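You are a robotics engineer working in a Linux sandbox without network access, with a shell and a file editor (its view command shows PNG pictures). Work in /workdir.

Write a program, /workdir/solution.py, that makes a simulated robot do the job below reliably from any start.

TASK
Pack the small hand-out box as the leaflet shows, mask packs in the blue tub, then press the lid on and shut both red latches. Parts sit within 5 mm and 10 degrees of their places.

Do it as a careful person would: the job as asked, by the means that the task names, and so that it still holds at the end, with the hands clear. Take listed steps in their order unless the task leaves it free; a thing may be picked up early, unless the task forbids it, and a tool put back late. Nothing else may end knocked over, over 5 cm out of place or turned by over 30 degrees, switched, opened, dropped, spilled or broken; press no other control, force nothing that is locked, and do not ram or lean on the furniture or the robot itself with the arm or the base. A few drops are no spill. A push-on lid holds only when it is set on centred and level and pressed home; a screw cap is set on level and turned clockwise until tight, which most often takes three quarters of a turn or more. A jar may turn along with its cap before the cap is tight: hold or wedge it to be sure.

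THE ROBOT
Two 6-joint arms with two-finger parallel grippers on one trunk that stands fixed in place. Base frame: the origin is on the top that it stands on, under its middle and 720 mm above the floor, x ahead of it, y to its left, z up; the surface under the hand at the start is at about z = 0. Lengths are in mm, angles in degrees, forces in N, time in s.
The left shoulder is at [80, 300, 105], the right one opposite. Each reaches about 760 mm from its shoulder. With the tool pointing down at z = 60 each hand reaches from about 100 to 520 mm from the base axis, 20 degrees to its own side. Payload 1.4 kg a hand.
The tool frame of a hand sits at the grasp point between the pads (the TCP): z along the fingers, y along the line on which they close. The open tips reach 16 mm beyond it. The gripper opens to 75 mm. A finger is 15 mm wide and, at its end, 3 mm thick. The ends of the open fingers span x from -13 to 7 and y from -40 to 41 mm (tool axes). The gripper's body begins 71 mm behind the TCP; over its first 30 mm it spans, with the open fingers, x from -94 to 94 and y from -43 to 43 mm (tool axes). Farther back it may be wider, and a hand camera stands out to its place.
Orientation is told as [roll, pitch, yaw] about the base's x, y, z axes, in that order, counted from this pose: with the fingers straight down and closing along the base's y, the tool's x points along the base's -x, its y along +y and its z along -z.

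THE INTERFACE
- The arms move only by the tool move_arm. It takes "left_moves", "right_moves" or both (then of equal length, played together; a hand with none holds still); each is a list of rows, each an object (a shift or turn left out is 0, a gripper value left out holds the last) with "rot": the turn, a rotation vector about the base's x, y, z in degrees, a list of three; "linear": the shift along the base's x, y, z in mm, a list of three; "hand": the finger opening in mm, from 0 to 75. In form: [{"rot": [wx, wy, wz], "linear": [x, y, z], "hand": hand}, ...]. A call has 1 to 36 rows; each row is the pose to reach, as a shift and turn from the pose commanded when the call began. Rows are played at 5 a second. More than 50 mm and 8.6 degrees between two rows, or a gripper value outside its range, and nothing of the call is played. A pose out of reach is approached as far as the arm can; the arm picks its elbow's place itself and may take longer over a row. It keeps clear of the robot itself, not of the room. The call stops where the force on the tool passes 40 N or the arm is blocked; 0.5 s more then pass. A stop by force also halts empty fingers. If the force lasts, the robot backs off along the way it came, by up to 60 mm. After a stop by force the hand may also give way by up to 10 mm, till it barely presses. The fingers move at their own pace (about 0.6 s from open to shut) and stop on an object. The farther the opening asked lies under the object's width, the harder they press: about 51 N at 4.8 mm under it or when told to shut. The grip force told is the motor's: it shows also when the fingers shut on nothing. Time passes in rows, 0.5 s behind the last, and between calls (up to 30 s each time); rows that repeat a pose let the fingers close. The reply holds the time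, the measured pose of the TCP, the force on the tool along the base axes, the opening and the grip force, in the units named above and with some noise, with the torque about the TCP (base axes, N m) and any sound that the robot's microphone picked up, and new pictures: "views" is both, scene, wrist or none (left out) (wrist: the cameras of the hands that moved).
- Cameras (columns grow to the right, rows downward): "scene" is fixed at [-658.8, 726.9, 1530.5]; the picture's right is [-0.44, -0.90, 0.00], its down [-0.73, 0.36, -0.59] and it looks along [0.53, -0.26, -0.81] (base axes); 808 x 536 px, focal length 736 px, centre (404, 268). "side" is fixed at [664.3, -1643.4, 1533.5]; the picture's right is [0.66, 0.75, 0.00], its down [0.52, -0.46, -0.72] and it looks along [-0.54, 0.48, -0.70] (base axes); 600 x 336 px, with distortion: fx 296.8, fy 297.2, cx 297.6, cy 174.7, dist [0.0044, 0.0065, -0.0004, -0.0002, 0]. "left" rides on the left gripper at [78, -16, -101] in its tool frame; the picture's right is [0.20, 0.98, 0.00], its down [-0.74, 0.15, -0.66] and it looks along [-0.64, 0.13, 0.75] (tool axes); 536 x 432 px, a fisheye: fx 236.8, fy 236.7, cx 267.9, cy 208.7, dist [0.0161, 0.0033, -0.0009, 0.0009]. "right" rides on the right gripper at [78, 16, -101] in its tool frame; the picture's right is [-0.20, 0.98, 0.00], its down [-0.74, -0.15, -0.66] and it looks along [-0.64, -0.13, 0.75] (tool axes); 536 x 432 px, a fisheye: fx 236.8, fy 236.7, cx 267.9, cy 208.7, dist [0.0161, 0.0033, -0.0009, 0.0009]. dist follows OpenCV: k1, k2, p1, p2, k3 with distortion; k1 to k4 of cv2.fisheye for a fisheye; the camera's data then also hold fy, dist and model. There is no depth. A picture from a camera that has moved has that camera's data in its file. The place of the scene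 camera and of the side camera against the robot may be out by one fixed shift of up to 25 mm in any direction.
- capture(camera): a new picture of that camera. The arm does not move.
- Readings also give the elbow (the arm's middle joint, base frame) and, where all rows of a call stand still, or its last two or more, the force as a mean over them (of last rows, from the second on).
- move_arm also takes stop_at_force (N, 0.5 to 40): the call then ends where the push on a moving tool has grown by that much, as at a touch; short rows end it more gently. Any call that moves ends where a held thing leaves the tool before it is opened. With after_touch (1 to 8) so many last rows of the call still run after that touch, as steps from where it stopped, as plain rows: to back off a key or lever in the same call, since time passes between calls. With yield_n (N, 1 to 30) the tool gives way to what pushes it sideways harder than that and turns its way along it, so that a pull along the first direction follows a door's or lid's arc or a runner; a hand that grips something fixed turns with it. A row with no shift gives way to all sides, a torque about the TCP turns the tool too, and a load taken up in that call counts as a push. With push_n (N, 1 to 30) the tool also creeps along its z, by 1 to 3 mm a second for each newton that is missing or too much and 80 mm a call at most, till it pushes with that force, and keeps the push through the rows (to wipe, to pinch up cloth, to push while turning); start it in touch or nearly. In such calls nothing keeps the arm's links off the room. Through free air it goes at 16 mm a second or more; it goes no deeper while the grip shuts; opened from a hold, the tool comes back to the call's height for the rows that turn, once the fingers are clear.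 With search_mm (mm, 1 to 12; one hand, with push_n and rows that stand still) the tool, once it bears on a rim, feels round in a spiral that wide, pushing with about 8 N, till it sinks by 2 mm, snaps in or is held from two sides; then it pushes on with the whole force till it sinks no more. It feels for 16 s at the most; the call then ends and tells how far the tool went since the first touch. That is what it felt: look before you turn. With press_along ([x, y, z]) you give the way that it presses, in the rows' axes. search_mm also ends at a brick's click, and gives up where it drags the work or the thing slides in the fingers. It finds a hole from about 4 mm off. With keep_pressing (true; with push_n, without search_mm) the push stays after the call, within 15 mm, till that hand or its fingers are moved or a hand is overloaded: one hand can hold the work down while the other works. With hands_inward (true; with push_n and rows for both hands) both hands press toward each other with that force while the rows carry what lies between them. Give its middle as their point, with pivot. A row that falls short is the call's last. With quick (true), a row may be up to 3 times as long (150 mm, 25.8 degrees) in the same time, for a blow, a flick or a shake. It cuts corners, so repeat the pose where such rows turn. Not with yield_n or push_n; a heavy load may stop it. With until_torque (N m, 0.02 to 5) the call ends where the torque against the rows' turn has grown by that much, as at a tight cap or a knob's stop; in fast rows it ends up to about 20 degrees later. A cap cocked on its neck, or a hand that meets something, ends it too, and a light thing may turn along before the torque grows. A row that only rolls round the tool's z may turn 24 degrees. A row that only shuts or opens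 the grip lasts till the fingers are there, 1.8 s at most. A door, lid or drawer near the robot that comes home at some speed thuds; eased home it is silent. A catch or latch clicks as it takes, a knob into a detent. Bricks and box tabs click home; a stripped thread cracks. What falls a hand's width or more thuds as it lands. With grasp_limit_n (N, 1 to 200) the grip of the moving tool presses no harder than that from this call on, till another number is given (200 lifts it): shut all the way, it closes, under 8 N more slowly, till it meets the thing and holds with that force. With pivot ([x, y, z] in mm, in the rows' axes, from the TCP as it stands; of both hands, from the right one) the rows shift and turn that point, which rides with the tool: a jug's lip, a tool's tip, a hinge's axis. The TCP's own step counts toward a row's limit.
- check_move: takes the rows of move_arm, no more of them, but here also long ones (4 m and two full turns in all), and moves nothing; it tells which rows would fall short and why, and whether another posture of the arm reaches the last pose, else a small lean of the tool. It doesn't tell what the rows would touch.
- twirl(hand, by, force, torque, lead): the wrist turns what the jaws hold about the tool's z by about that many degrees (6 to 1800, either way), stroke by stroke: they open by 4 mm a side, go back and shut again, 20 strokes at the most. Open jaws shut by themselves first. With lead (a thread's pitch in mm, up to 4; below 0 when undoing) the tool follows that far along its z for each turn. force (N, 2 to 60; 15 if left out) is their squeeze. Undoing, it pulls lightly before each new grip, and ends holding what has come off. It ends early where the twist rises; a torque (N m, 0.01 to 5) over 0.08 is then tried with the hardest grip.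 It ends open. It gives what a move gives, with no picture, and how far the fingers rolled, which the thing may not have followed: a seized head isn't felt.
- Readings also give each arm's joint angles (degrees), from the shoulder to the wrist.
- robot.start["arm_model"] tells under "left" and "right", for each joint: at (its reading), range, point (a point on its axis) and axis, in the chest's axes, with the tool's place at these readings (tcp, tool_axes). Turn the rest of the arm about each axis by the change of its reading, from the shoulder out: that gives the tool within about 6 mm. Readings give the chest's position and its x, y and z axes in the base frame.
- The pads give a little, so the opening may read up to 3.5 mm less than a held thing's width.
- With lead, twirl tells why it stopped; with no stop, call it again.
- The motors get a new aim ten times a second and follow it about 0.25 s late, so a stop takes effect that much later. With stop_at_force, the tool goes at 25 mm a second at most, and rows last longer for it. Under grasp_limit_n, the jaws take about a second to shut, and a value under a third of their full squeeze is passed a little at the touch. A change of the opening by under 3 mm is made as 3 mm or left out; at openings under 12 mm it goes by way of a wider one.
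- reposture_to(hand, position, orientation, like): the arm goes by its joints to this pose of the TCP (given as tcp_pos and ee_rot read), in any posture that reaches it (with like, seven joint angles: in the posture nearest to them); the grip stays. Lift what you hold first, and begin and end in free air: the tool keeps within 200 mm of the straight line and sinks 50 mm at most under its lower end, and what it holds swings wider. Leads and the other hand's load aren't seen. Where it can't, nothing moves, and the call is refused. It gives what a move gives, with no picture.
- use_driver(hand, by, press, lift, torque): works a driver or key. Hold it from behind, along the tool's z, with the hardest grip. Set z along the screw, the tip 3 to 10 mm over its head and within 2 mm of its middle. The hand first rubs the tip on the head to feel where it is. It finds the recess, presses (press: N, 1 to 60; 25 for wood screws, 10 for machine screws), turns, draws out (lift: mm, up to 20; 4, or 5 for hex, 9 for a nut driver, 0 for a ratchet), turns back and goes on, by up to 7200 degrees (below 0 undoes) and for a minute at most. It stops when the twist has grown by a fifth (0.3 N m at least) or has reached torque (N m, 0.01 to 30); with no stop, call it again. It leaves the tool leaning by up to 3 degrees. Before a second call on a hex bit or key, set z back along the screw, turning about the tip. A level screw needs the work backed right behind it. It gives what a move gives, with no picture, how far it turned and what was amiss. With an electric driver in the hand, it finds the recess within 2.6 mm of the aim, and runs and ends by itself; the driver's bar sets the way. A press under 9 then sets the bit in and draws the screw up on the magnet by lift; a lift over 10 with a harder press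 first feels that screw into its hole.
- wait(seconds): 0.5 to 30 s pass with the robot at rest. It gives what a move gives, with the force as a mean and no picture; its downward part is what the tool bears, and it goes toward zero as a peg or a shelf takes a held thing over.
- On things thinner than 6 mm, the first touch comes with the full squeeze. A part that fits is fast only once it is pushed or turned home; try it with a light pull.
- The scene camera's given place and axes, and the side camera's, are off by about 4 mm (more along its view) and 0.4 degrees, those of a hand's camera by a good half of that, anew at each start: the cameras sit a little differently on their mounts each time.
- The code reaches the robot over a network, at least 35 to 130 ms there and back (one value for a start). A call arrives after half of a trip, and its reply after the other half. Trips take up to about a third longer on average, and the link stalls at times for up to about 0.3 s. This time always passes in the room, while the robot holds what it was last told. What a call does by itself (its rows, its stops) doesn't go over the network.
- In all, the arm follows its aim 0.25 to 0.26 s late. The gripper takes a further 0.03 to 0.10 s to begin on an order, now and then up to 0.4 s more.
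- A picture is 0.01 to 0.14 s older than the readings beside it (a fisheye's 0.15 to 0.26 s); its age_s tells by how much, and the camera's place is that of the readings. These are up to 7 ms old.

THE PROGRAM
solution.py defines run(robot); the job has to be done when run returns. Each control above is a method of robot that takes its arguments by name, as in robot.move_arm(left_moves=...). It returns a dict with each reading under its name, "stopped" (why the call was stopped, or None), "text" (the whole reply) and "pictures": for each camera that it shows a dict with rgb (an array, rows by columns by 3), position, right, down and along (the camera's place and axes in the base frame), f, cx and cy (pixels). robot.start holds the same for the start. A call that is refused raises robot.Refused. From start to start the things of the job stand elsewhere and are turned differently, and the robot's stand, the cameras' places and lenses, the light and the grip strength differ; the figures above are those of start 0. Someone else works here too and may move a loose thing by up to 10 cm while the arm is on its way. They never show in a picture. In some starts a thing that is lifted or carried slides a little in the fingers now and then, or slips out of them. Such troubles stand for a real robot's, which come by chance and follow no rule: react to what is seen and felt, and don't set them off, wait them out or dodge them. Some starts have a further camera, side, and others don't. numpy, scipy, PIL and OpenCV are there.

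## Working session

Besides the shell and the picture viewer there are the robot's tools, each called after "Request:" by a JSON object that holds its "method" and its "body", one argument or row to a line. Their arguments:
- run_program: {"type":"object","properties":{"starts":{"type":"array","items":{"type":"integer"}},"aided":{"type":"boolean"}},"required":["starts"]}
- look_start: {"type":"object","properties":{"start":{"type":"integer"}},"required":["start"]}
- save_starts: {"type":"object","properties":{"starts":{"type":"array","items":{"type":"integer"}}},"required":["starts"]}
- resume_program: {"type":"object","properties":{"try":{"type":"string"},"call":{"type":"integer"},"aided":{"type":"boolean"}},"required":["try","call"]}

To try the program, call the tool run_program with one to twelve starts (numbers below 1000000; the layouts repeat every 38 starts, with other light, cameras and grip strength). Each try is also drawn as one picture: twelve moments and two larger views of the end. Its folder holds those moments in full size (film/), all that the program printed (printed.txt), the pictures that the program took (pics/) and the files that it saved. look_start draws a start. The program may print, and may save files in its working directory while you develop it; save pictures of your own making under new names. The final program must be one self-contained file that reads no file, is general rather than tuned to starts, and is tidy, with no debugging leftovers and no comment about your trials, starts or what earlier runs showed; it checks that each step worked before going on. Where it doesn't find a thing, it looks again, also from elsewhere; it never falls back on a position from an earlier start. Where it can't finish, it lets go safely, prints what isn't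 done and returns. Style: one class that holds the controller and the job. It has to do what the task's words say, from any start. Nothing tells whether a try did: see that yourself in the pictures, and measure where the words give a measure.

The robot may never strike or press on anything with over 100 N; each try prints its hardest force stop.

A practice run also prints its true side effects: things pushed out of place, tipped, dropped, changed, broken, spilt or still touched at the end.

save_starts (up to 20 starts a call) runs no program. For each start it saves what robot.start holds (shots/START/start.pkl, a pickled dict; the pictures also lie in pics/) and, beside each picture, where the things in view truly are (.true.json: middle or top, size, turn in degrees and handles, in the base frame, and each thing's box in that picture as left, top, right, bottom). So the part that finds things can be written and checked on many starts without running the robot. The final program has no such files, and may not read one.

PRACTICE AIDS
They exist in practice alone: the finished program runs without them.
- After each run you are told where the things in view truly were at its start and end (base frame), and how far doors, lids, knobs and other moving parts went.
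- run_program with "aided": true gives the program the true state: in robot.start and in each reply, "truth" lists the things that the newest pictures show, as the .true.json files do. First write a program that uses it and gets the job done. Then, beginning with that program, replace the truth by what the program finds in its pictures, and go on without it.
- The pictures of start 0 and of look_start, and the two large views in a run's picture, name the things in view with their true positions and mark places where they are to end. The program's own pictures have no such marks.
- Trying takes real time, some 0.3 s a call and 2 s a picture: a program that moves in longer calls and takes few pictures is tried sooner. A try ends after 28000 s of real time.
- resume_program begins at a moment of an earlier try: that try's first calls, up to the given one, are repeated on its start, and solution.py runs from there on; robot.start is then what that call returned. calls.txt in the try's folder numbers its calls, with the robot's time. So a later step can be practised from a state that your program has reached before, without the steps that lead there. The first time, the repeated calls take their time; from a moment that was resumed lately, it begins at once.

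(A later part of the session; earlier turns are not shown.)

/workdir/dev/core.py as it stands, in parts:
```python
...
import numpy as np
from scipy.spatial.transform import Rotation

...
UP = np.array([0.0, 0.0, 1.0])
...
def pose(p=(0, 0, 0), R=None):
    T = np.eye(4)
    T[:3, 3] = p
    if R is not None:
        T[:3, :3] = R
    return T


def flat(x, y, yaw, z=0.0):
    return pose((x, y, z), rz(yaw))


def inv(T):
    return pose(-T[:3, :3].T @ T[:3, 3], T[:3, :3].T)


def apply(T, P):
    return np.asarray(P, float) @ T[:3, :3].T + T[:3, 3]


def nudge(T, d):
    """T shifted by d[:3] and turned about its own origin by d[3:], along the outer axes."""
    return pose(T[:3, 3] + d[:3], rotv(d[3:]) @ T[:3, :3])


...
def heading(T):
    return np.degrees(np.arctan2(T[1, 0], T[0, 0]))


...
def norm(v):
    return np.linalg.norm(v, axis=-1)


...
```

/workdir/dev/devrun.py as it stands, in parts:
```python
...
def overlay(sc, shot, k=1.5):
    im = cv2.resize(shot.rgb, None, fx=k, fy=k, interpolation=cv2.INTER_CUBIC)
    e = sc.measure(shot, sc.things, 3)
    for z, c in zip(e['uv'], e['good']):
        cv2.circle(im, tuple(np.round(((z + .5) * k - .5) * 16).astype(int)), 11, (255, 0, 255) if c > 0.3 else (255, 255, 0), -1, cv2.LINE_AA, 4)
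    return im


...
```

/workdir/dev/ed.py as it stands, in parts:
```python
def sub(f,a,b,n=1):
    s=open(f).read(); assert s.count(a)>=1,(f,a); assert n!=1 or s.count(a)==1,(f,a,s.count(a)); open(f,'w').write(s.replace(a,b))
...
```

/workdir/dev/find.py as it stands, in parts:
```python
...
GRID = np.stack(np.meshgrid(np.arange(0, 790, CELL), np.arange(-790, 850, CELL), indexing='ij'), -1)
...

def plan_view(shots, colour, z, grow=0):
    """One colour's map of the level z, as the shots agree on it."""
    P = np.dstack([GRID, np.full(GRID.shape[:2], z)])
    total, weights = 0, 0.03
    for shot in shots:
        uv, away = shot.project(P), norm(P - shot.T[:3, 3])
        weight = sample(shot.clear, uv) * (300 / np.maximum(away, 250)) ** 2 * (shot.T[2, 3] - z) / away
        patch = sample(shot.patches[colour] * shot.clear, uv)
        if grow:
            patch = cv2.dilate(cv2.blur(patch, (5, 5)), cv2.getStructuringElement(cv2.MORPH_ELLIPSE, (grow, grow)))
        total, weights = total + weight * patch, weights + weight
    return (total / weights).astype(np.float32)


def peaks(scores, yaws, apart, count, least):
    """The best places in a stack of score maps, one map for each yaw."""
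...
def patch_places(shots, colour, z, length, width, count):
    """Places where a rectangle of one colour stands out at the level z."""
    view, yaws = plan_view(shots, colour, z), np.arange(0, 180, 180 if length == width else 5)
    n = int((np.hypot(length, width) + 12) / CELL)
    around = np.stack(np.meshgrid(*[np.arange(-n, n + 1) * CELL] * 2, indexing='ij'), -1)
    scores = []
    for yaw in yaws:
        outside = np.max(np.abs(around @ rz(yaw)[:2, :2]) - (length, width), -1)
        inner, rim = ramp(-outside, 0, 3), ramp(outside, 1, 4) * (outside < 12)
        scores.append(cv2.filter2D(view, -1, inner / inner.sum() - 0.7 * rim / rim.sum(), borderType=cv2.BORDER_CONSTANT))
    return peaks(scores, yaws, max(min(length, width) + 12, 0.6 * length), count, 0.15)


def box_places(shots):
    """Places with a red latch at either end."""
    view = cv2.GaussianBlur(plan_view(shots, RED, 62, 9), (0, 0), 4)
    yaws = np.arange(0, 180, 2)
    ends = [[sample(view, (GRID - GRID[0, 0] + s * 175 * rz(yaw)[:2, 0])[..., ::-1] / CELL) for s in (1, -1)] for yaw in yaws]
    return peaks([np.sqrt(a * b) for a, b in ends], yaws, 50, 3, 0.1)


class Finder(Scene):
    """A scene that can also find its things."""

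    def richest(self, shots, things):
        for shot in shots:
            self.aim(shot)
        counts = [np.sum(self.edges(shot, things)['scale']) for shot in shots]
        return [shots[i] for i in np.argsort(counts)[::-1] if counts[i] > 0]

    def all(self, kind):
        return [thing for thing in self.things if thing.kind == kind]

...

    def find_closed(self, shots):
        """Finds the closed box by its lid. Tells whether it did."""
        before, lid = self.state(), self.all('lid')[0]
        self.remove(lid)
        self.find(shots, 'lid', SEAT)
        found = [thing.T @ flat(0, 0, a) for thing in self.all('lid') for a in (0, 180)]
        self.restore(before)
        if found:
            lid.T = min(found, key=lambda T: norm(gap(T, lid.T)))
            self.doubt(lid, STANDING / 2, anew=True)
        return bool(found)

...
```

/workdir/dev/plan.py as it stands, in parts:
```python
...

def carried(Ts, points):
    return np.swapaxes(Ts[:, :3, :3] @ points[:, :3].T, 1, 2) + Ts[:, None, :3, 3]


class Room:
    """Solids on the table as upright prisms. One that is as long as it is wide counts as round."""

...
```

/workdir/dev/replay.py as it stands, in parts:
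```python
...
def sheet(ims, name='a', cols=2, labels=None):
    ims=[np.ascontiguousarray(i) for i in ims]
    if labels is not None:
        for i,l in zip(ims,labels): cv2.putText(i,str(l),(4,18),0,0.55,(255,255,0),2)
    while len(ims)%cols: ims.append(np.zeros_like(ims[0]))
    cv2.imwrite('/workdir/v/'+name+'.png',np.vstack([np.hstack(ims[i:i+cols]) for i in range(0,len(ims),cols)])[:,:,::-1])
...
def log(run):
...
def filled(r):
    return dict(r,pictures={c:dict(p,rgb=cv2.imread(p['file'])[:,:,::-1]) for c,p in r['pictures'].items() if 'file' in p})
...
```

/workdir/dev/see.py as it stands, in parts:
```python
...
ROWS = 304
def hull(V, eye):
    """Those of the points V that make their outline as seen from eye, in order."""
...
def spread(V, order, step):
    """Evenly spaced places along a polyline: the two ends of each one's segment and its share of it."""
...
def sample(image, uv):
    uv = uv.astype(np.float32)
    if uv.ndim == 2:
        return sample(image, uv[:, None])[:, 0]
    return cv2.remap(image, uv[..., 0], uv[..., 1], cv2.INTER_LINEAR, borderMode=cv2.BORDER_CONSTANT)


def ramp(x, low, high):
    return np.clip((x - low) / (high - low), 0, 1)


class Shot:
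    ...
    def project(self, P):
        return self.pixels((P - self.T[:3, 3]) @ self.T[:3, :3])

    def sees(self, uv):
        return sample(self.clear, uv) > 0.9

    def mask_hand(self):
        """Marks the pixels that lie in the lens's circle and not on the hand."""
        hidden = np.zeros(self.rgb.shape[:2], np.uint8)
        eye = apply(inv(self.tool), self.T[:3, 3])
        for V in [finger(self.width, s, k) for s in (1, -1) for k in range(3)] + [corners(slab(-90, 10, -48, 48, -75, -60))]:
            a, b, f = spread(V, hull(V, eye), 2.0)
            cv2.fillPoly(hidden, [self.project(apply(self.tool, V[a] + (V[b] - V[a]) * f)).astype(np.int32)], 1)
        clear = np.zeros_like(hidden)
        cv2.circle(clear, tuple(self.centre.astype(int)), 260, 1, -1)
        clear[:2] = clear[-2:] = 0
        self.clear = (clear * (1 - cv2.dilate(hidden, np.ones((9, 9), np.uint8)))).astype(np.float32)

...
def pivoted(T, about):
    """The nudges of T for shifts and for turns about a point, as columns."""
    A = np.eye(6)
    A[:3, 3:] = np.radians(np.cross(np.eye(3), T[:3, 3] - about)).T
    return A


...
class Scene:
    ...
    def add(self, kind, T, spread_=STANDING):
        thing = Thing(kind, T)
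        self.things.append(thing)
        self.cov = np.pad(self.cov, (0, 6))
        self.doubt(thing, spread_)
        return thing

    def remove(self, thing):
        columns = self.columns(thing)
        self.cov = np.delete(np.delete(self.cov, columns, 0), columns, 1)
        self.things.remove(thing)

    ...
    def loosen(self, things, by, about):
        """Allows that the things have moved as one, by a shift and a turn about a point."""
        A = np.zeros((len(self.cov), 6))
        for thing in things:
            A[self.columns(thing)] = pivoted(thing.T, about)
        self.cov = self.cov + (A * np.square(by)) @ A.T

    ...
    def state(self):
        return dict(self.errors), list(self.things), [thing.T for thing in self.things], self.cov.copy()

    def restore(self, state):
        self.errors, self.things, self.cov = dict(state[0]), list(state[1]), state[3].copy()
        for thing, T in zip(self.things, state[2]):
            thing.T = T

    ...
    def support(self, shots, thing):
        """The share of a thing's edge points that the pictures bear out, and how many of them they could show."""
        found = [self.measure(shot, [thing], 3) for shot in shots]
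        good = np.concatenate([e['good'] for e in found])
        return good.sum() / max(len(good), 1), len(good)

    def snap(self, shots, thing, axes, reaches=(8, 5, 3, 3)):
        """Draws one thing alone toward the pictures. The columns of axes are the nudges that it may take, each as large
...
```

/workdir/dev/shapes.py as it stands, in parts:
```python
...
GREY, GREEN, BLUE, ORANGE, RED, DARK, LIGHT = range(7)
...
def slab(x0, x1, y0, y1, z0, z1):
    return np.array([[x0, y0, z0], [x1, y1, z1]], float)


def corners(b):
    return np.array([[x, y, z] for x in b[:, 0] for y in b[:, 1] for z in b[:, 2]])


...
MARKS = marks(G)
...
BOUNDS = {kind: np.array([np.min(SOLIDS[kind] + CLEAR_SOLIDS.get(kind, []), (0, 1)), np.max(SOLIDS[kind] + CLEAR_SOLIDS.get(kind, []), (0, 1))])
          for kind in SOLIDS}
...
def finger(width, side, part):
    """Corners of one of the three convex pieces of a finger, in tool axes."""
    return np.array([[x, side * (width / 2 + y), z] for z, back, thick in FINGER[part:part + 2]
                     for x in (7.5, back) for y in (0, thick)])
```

View /workdir/v/a.png

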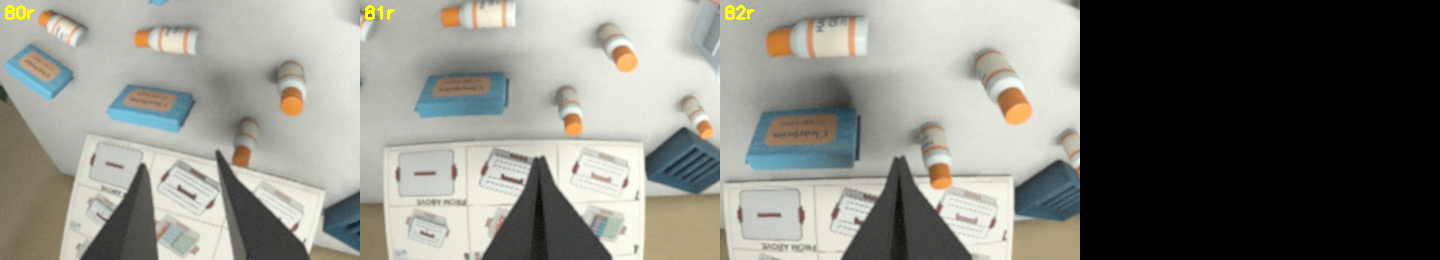

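```bash
cd /workdir/dev; cat ed.py; cat ex8.py; python3 - <<'E'
from ed import *
sub('core.py','from scipy.spatial.transform import Rotation','from scipy.spatial import ConvexHull\nfrom scipy.spatial.transform import Rotation')
sub('core.py','''def nudge(T, d):''','''def carried(Ts, points):
    """Where the points are at each of many poses."""
    return np.swapaxes(Ts[:, :3, :3] @ points[:, :3].T, 1, 2) + Ts[:, None, :3, 3]


def nudge(T, d):''')
sub('plan.py','''def carried(Ts, points):
    return np.swapaxes(Ts[:, :3, :3] @ points[:, :3].T, 1, 2) + Ts[:, None, :3, 3]


''','')
sub('see.py','''    def mask_hand(self):
        """Marks the pixels that lie in the lens's circle and not on the hand."""
        hidden = np.zeros(self.rgb.shape[:2], np.uint8)
        eye = apply(inv(self.tool), self.T[:3, 3])
        for V in [finger(self.width, s, k) for s in (1, -1) for k in range(3)] + [corners(slab(-90, 10, -48, 48, -75, -60))]:
            a, b, f = spread(V, hull(V, eye), 2.0)
            cv2.fillPoly(hidden, [self.project(apply(self.tool, V[a] + (V[b] - V[a]) * f)).astype(np.int32)], 1)
''','''    def paint(self, image, V, value):
        """Fills the outline of a convex body in an image."""
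        a, b, f = spread(V, hull(V, self.T[:3, 3]), 2.0)
        cv2.fillPoly(image, [self.project(V[a] + (V[b] - V[a]) * f).astype(np.int32)], value)

    def mask_hand(self):
        """Marks the pixels that lie in the lens's circle and not on the hand."""
        hidden = np.zeros(self.rgb.shape[:2], np.uint8)
        for V in [finger(self.width, s, k) for s in (1, -1) for k in range(3)] + [corners(slab(-90, 10, -48, 48, -75, -60))]:
            self.paint(hidden, apply(self.tool, V), 1)
''')
sub('find.py','''def plan_view(shots, colour, z, grow=0):
    """One colour's map of the level z, as the shots agree on it."""
    P = np.dstack([GRID, np.full(GRID.shape[:2], z)])
    total, weights = 0, 0.03
    for shot in shots:
        uv, away = shot.project(P), norm(P - shot.T[:3, 3])
        weight = sample(shot.clear, uv) * (300 / np.maximum(away, 250)) ** 2 * (shot.T[2, 3] - z) / away
        patch = sample(shot.patches[colour] * shot.clear, uv)
''','''def plan_view(shots, images, z, grow=0):
    """A map of the level z, as images from the shots agree on it."""
    P = np.dstack([GRID, np.full(GRID.shape[:2], z)])
    total, weights = 0, 0.03
    for shot, image in zip(shots, images):
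        uv, away = shot.project(P), norm(P - shot.T[:3, 3])
        weight = sample(shot.clear, uv) * (300 / np.maximum(away, 250)) ** 2 * (shot.T[2, 3] - z) / away
        patch = sample(image * shot.clear, uv)
''')
sub('find.py','view, yaws = plan_view(shots, colour, z), np','view, yaws = plan_view(shots, [shot.patches[colour] for shot in shots], z), np')
sub('find.py','plan_view(shots, RED, 62, 9)','plan_view(shots, [shot.patches[RED] for shot in shots], 62, 9)')
sub('find.py','''class Finder(Scene):''','''def coloured(kind):
    """The coloured parts of a kind as convex bodies, each with its colour and the way it faces."""
    return [(colour, np.vstack([V + s * (0.2 + half * UP) for s in (1, -1)]), facing)
            for colour, half, V, facing in MARKS[kind] if colour not in (GREY, LIGHT)]


def skin(kind):
    """Points on the coloured parts of a kind, with the area that each stands for along its normal, and with its colour."""
    rng, parts = np.random.default_rng(0), np.zeros((0, 7))
    for colour, V, facing in coloured(kind):
        body = ConvexHull(V)
        triangles, normals = V[body.simplices], body.equations[:, :3]
        areas = norm(np.cross(triangles[:, 1] - triangles[:, 0], triangles[:, 2] - triangles[:, 0])) / 2
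        areas *= np.sum(normals * (triangles[:, 0] - BOUNDS[kind].mean(0)) * (facing or 1), 1) > 1
        n = int(np.sqrt(areas.sum()) * 1.2)
        k = np.searchsorted(np.cumsum(areas), (np.arange(n) + 0.5) * areas.sum() / n)
        P = np.sum(rng.dirichlet(np.ones(3), n)[..., None] * triangles[k], 1)
        covered = np.max(parts[:, :3] @ normals.T + body.equations[:, 3], 1) < 1
        parts = np.vstack([parts[~covered], np.c_[P, normals[k] * areas.sum() / n, np.full(n, colour)]])
    return parts


def likeness(shots, news, points, Ts):
    """For each pose of a skin, how much of what is new in the shots it accounts for."""
    P, N, total = carried(Ts, points), carried(Ts, points[:, 3:6]) - Ts[:, None, :3, 3], 0
    for shot, new in zip(shots, news):
        rays, uv = shot.T[:3, 3] - P, shot.project(P)
        uv[..., 1] = uv[..., 1].clip(0, ROWS - 1) + ROWS * points[:, 6]
        seen = np.maximum(np.sum(N * rays, 2), 0) * (300 / norm(rays)) ** 2 / norm(rays)
        total = total + np.sum(sample(np.vstack(new), uv) * seen, 1)
    return total


def tumble(shots, news, kind, seed):
    """The pose that looks most like the shots, of all in which a thing has a coloured part near the point seed."""
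    rng, points, middle = np.random.default_rng(0), skin(kind), BOUNDS[kind].mean(0)
    turn = Rotation.random(3000, rng)
    at = seed + rng.normal(size=(3000, 3)) * (4, 4, 8) + turn.apply(middle - points[rng.integers(len(points), size=3000), :3])
    for width in 0.7 ** np.arange(10):
        Ts = np.tile(np.eye(4), (len(at), 1, 1))
        Ts[:, :3, :3], Ts[:, :3, 3] = turn.as_matrix(), at - turn.apply(middle)
        lifts = np.maximum(-2 - carried(Ts, corners(BOUNDS[kind]))[..., 2].min(1), 0)
        Ts[:, 2, 3], at[:, 2] = Ts[:, 2, 3] + lifts, at[:, 2] + lifts
        best = np.argsort(-likeness(shots, news, points, Ts))[:30]
        k, steps = np.tile(best, 25), rng.normal(size=(750, 6)) * width * (np.arange(750) >= 30)[:, None]
        turn, at = Rotation.from_rotvec(steps[:, 3:] * 22, degrees=True) * turn[k], at[k] + steps[:, :3] * 10
    return Ts[best[0]]


def laid(kind, T):
    """The pose nearest to T in which a thing rests flat on the table."""
    middle, up = BOUNDS[kind].mean(0), T[2, :3]
    level = up * (np.abs(up) == np.abs(up).max())
    if kind == 'bottle' and not level[2]:
        T, level = T @ flat(0, 0, np.degrees(np.arctan2(up[1], up[0]))), np.array([1.0, 0, 0])
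    R = Rotation.align_vectors([UP], [T[:3, :3] @ level])[0].as_matrix() @ T[:3, :3]
    return pose(apply(T, middle) * (1, 1, 0) + UP * (np.abs(R[2]) @ (BOUNDS[kind][1] - middle)), R) @ pose(-middle)


def topsy_turvy(shots, T):
    """Whether the bold line on the label of a wipes pack at T lies below its middle."""
    lead, xs = 0, np.linspace(-21, 21, 22)
    for shot in shots:
        eye = apply(inv(T), shot.T[:3, 3])
        uv = shot.project(apply(T, [[(x, 10.5 * np.sign(eye[1]), 28.6 + s * z) for x in xs for z in (4.5, 6.5, 8.5)] for s in (1, -1)]))
        if shot.sees(uv).all():
            upper, lower = np.log(sample(shot.rgb, uv)[..., 0].mean(1) + 1)
            lead += (upper - lower) * abs(eye[1]) / norm(eye) ** 3
    return lead > 0


class Finder(Scene):''')
sub('find.py','''    def find_closed(self, shots):''','''    def news(self, shot):
        """For each colour, how much each pixel speaks for a thing that isn't known yet."""
        sketch, eye = np.zeros(shot.clear.shape, np.uint8), shot.T[:3, 3]
        for thing in sorted(self.things, key=lambda t: (t.kind not in ('box', 'tub'), -norm(t.T[:3, 3] - eye))):
            for colour, V, facing in coloured(thing.kind):
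                if not thing.holder and (not facing or np.max((V * facing) @ apply(inv(thing.T), eye)) > 0):
                    shot.paint(sketch, apply(thing.T, V), BLUE if colour == DARK else colour)
        new = np.zeros((LIGHT,) + sketch.shape, np.float32)
        for colour, hue in shot.hues.items():
            known = cv2.dilate(np.uint8(sketch == (BLUE if colour == DARK else colour)), np.ones((7, 7), np.uint8))
            new[colour] = np.minimum(cv2.blur(hue, (3, 3)) - 0.25, 1 - known) * shot.clear
        return new

    def find_fallen(self, shots, kind):
        """Adds one thing of a kind, however it lies, if the shots show one that isn't known yet. Tells whether they do."""
        news, colours, seeds, found = [self.news(shot) for shot in shots], list({part[0] for part in coloured(kind)}), [], [(0.45, None)]
        for z in range(14, 100, 14):
            view = cv2.GaussianBlur(plan_view(shots, [new[colours].max(0).clip(0) for new in news], z), (0, 0), 2)
            seeds += [(score, T[:3, 3] + UP * z) for score, T in peaks([view], [0], 60, 5, 0.08)]
        self.found = []  #D
        for _ in range(5):
            if not seeds:
                break
            seed = max(seeds, key=lambda s: s[0])[1]
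            seeds = [s for s in seeds if norm((s[1] - seed)[:2]) > 45]
            before = self.state()
            thing = self.add(kind, tumble(shots, news, kind, seed), (0.1,) * 6)
            self.loosen([thing], (4, 4, 4, 8, 8, 8), apply(thing.T, thing.bounds.mean(0)))
            good = self.richest(shots, [thing])
            if len(good) > 1:
                self.snap(good, thing, pivoted(thing.T, apply(thing.T, thing.bounds.mean(0))) * (4, 4, 4, 8, 8, 8))
                found.append((self.support(good, thing)[0], thing.T))
                self.found.append((seed, found[-1], likeness(shots, news, skin(kind), thing.T[None])[0]))  #D
            self.restore(before)
        T = max(found, key=lambda f: f[0])[1]
        return T

    def find_closed(self, shots):''')
E
cat > t38.py <<'E'
from replay import *
run=sys.argv[1]; ns=[int(n) for n in sys.argv[2].split(',')]; kinds=sys.argv[3].split(',')
sc,_=snap(run,ns[-1]); L=log(run)
shots=[sc.shot(h,filled(L[n][2])) for n in ns for h in L[n][2]['pictures']]
for kind in kinds:
    if kind[0]=='-':
        kind=kind[1:]
        for t in sc.all(kind):
            if not t.packed: print('removed',t.T[:3,3],heading(t.T)); sc.remove(t)
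    t0=time.time(); T=sc.find_fallen(shots,kind); print(kind,'%.1fs'%(time.time()-t0),len(skin(kind)))
    for seed,(s,Tf),like in sc.found: print('  seed',seed,'support %.2f'%s,'like %.0f'%like,'mid',apply(Tf,BOUNDS[kind].mean(0)),'up',Tf[2,:3].round(2).tolist(), 'x',round(heading(Tf)),topsy_turvy(shots,Tf))
    if T is not None: sc.add(kind,T)
sheet([overlay(sc,s) for s in shots])
E
python3 t38.py 027_start42 160,161,162,164 wipes,mask,bottle
```

```text
def sub(f,a,b,n=1):
    s=open(f).read(); assert s.count(a)>=1,(f,a); assert n!=1 or s.count(a)==1,(f,a,s.count(a)); open(f,'w').write(s.replace(a,b))
def between(f,a,b,new):
    s=open(f).read(); i=s.index(a); j=s.index(b,i) if b else len(s); open(f,'w').write(s[:i]+new+s[j:])
from devrun import *

class Exp(Packer):
    def run(self):
        self.survey()
        self.robot.checkpoint(self)
        sc=self.scene
        for kind,tilt in (('wipes',0),('wipes',25),('mask',0),('mask',25),('bottle',0),('bottle',25)):
            def room(t): return min(norm(t.T[:2,3]-o.T[:2,3])-(90 if o.kind in('box','lid','tub') else 0) for o in sc.things if o is not t)-max(0,norm(t.T[:2,3]-shoulder('left' if t.T[1,3]>0 else 'right')[:2])-400)
            t=max(self.loose(kind),key=room)
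            carry=sc.direct([t],[t.T])
            self.note('====',kind,carry.hand,t.T[:2,3],room(t))
            if not self.take(carry): continue
            h=carry.hand
            T=self.tool(h)
            self.go(h,[nudge(raised(T,45),np.r_[0,0,0,T[:3,0]*tilt])],0.5)
            at=(self.tool(h)@t.T)[:3,3]
            sc.remove(t)
            self.fingers(h,40)
            self.lift(h,60,look=True)
            v=at-shoulder(h); out=SIDE[h]*np.degrees(np.arctan2(v[1],v[0]))
            for r,z,pitch,turn in ((np.hypot(*v[:2])+20,170,-20,0),(np.hypot(*v[:2])+25,95,-20,0)):
                self.travel(h,polar(h,out,r,z,pitch,turn),0,look=True)
            self.robot.checkpoint(self)
        for h in SIDE: self.park(h)
        self.robot.checkpoint(self)

def run(robot):
    try:
        begin(robot,Exp).run()
    except Exception:
        print(traceback.format_exc())
wipes 5.1s 207
  seed [ 495. -403.   14.] support 0.91 like 1929 mid [ 532.2 -390.9   12.1] up [-0.01, -1.0, -0.02] x 47 True
  seed [ 543. -352.   14.] support 0.91 like 1929 mid [ 532.2 -390.9   12.1] up [-0.01, -1.0, -0.02] x 47 True
  seed [ 462. -370.   98.] support 0.92 like 1742 mid [ 529.7 -389.2   14.1] up [-0.04, 1.0, 0.01] x 45 False
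  seed [ 555. -412.   14.] support 0.91 like 1928 mid [ 532.2 -390.9   12.1] up [-0.01, -1.0, -0.02] x 47 True
  seed [ 693. -184.   98.] support 0.16 like -141 mid [ 703.6 -187.1   88.3] up [-0.59, -0.8, 0.07] x 21 False
mask 5.4s 212
  seed [ 381. -727.   42.] support 0.43 like 115 mid [ 421.1 -743.9   47.2] up [-0.43, -0.65, 0.62] x -27 False
  seed [ 360. -685.   70.] support 0.40 like 87 mid [ 407.5 -713.2   67.2] up [0.37, 0.67, 0.64] x 153 False
bottle 0.5s 81
```

```bash
cd /workdir/dev; python3 t38.py 021_start6 80,81,82 wipes,wipes,bottle,bottle; python3 t38.py 027_start42 192,193,195,196 bottle,wipes,wipes 2>&1 | tail -20; cp ../v/a.png ../v/b.png; python3 t38.py 027_start42 160,161,162,164 -bottle,bottle,-lid
```

```text
wipes 4.4s 207
wipes 4.2s 207
bottle 1.6s 81
  seed [ 405. -274.   14.] support 0.40 like 867 mid [ 429.3 -276.8   15.9] up [0.37, 0.92, -0.12] x -97 True
bottle 1.6s 81
  seed [ 405. -274.   14.] support 0.40 like 867 mid [ 429.3 -276.8   15.9] up [0.37, 0.92, -0.12] x -97 True
Traceback (most recent call last):
  File "/workdir/dev/t38.py", line 3, in <module>
    sc,_=snap(run,ns[-1]); L=log(run)
         ~~~~^^^^^^^^^^^^
  File "/workdir/dev/replay.py", line 54, in snap
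    st=load(folder(run)+'/snap/%03d.pkl'%n); r=filled(_L[run][n][2])
  File "/workdir/dev/devrun.py", line 71, in load
    u = pickle.Unpickler(io.BytesIO(pickle.load(open(path, 'rb'))))
                                                ~~~~^^^^^^^^^^^^
FileNotFoundError: [Errno 2] No such file or directory: '/workdir/runs/027_start42/snap/196.pkl'
removed [466.7  61.7  -0.7] -1.2400043566910155
removed [ 469.  -118.4   -0.2] -3.499947454285446
removed [ 482.  -203.8   -0.2] -3.0621563146129636
removed [427.5 -47.4  -0.1] -1.6196570607495673
removed [ 417.3 -416.4    0.5] -0.9712422501830292
bottle 2.6s 81
  seed [ 420. -418.   56.] support 0.61 like 255 mid [ 417.5 -436.9   48.1] up [-0.51, 0.7, 0.5] x 162 True
  seed [ 468. -118.   56.] support 0.85 like 308 mid [ 469.5 -116.8   31.4] up [0.01, -0.02, 1.0] x 103 True
  seed [429. -46.  56.] support 0.83 like 299 mid [444.4 -29.3  52.7] up [-0.52, 0.84, 0.15] x -52 True
  seed [474.  -1.  14.] support 0.74 like 288 mid [447.8 -34.   56. ] up [-0.55, 0.84, 0.04] x -61 True
bottle 2.5s 81
  seed [ 420. -418.   56.] support 0.61 like 255 mid [ 417.5 -436.9   48.1] up [-0.51, 0.7, 0.5] x 162 True
  seed [429. -46.  56.] support 0.83 like 299 mid [444.4 -29.3  52.7] up [-0.52, 0.84, 0.15] x -52 True
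  seed [474.  -1.  14.] support 0.74 like 288 mid [447.8 -34.   56. ] up [-0.55, 0.84, 0.04] x -61 True
removed [586.8 322.8   2.6] 5.959067058291333
lid 4.1s 153
  seed [519. 188.  98.] support 0.39 like 214 mid [452.9 167.7  92.4] up [-0.15, -0.27, 0.95] x 173 False
  seed [480. 215.  84.] support 0.39 like 207 mid [460.7 177.9  87.4] up [-0.16, -0.31, 0.94] x 172 False
```

```bash
cd /workdir/dev; cat > t39.py <<'E'
from replay import *
ims=[]
for run,n in (('021_start6',80),('027_start42',160),('027_start42',167),('027_start39',5)):
    sc,(s,)=snap(run,max(n,19) if n<19 else n) if n>19 else (None,(None,))
    if s is None:
        sc,_=snap(run,20); r=filled(log(run)[n][2]); s=sc.shot(list(r['pictures'])[0],r)
    g=lambda m:np.dstack([np.uint8(np.clip(m,0,1)*255)]*3)
    R,G,B=cv2.split(s.tones)
    for im in (s.rgb,g(s.hues[ORANGE]),g(s.maps[ORANGE]*2),g((R-G)*4)): ims.append(im[10:250,88:448])
sheet(ims,cols=4)
E
python3 t39.py
```

```text
Traceback (most recent call last):
  File "/workdir/dev/t39.py", line 6, in <module>
    sc,_=snap(run,20); r=filled(log(run)[n][2]); s=sc.shot(list(r['pictures'])[0],r)
         ~~~~^^^^^^^^
  File "/workdir/dev/replay.py", line 54, in snap
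    st=load(folder(run)+'/snap/%03d.pkl'%n); r=filled(_L[run][n][2])
  File "/workdir/dev/devrun.py", line 71, in load
    u = pickle.Unpickler(io.BytesIO(pickle.load(open(path, 'rb'))))
                                                ~~~~^^^^^^^^^^^^
FileNotFoundError: [Errno 2] No such file or directory: '/workdir/runs/027_start39/snap/020.pkl'
```

View /workdir/v/a.png

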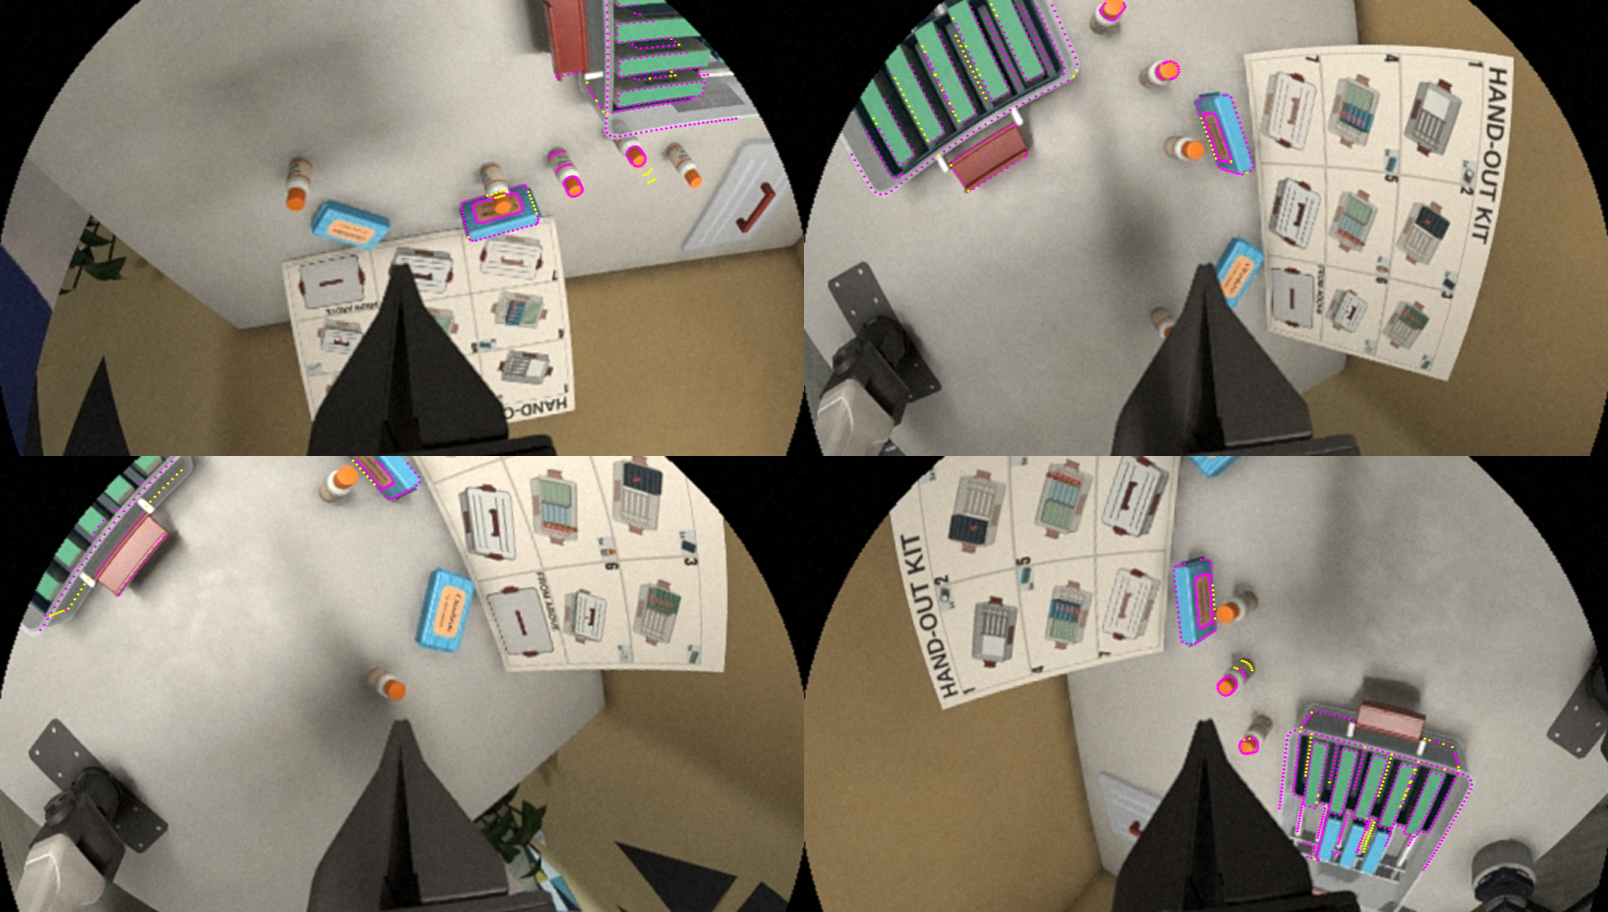

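```bash
cd /workdir/dev; sed -i "s/snap(run,20)/snap(run,19)/; s/,('027_start39',5))/)/" t39.py; python3 t39.py
```

```text
(no output)
```

View /workdir/v/a.png

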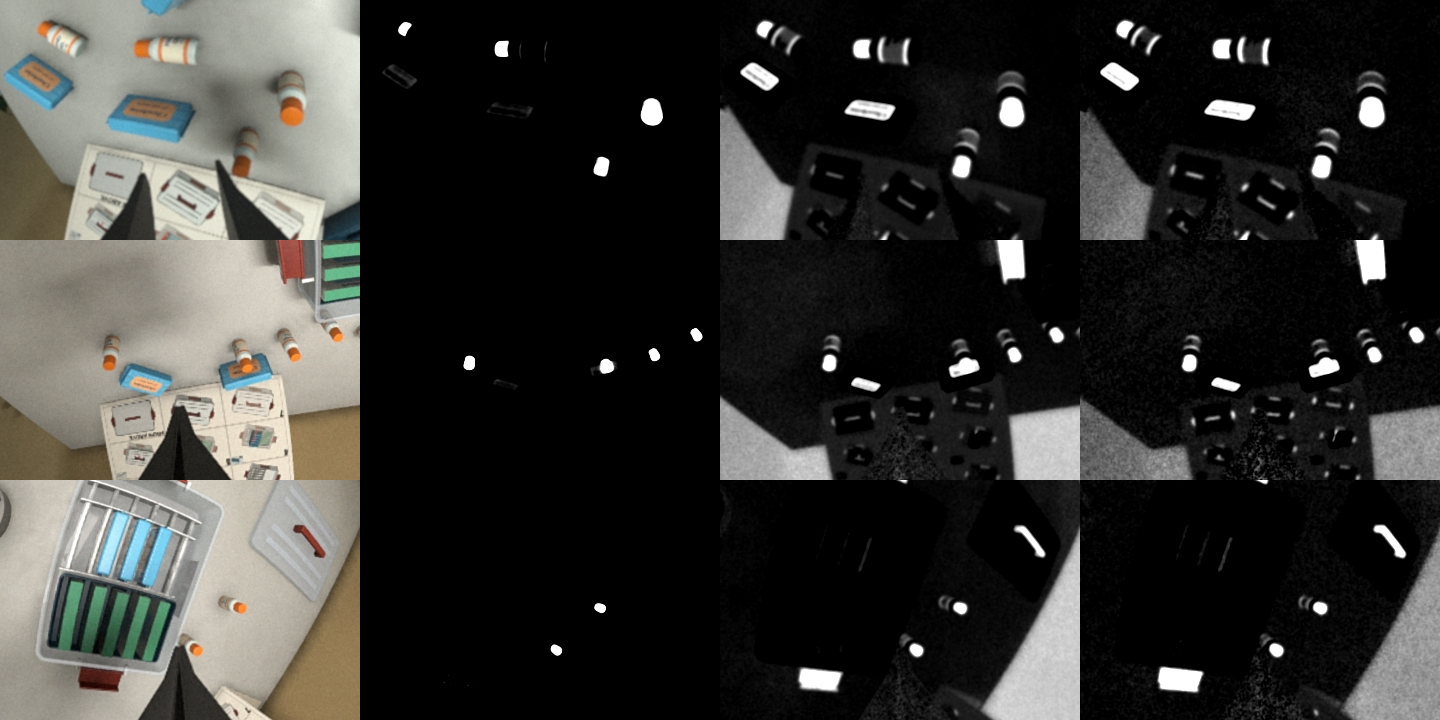

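```bash
cd /workdir/dev; python3 - <<'E'
from ed import *
sub('find.py','''        for colour, hue in shot.hues.items():
''','''        warm = cv2.morphologyEx(shot.maps[ORANGE].clip(0), cv2.MORPH_TOPHAT, np.ones((41, 41), np.uint8))
        for colour, hue in {**shot.hues, ORANGE: ramp(warm, 0.02, 0.3) * (1 - shot.hues[RED])}.items():
''')
sub('find.py','cv2.blur(hue, (3, 3)) - 0.25','hue - 0.25')
E
python3 t38.py 021_start6 80,81,82 bottle,bottle; python3 t38.py 027_start42 160,161,162,164 wipes,-bottle,bottle,bottle,bottle; python3 - <<'E'
from replay import *
L=log('027_start42'); print([n for n in L if L[n][2]['pictures'] and 190<n<250])
E
```

```text
bottle 1.7s 81
  seed [ 366. -412.   14.] support 0.26 like 139 mid [ 372.2 -385.    30.2] up [-0.38, 0.75, -0.54] x 122 True
  seed [ 405. -274.   14.] support 0.87 like 2221 mid [ 403.5 -246.9   15.9] up [-0.26, 0.96, 0.01] x -1 False
  seed [ 354. -361.   56.] support 0.19 like 174 mid [ 372.6 -384.7   29.7] up [-0.32, 0.78, -0.54] x 122 True
bottle 1.8s 81
  seed [ 366. -412.   14.] support 0.26 like 139 mid [ 372.2 -385.    30.2] up [-0.38, 0.75, -0.54] x 122 True
  seed [ 354. -361.   56.] support 0.19 like 174 mid [ 372.6 -384.7   29.7] up [-0.32, 0.78, -0.54] x 122 True
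wipes 5.0s 207
  seed [ 531. -382.   28.] support 0.91 like 3576 mid [ 532.5 -391.    11.8] up [-0.01, -1.0, -0.02] x 47 True
  seed [ 474. -379.   70.] support 0.91 like 3567 mid [ 532.2 -390.8   12.2] up [-0.01, -1.0, -0.02] x 46 True
  seed [ 516. -760.   14.] support 0.10 like -5 mid [ 483.5 -739.7   26.4] up [-0.02, 0.51, -0.86] x -172 False
  seed [ 411. -688.   56.] support 0.14 like 150 mid [ 387.1 -648.3   88.4] up [-0.26, 0.49, -0.83] x -155 True
removed [466.7  61.7  -0.7] -1.2400043566910155
removed [ 469.  -118.4   -0.2] -3.499947454285446
removed [ 482.  -203.8   -0.2] -3.0621563146129636
removed [427.5 -47.4  -0.1] -1.6196570607495673
removed [ 417.3 -416.4    0.5] -0.9712422501830292
bottle 2.2s 81
  seed [ 420. -418.   56.] support 0.75 like 381 mid [ 416.5 -414.6   36.2] up [0.01, 0.01, 1.0] x -50 True
  seed [ 471. -115.   56.] support 0.85 like 466 mid [ 468.6 -117.6   32. ] up [-0.01, 0.0, 1.0] x 68 True
  seed [429. -43.  56.] support 0.73 like 394 mid [423.8 -47.2  32.3] up [-0.02, 0.1, 0.99] x 83 True
  seed [477.   2.  14.] support 0.75 like 370 mid [446.2 -33.5  58.3] up [-0.92, 0.38, -0.01] x -54 True
bottle 2.2s 81
  seed [ 420. -418.   56.] support 0.75 like 381 mid [ 416.5 -414.6   36.2] up [0.01, 0.01, 1.0] x -50 True
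  seed [429. -43.  56.] support 0.73 like 394 mid [423.8 -47.2  32.3] up [-0.02, 0.1, 0.99] x 83 True
  seed [477.   2.  14.] support 0.75 like 370 mid [446.2 -33.5  58.3] up [-0.92, 0.38, -0.01] x -54 True
bottle 2.4s 81
  seed [429. -43.  56.] support 0.73 like 394 mid [423.8 -47.2  32.3] up [-0.02, 0.1, 0.99] x 83 True
  seed [477.   2.  14.] support 0.75 like 370 mid [446.2 -33.5  58.3] up [-0.92, 0.38, -0.01] x -54 True
bottle 2.2s 81
[192, 193, 195, 197, 198, 201, 202, 203, 205, 206, 207, 208, 210, 211, 212, 213, 214, 215, 217, 218, 219, 222, 224, 226, 228, 230, 232, 233, 234, 236, 237, 238, 240, 241, 243, 245, 246, 247, 249]
```

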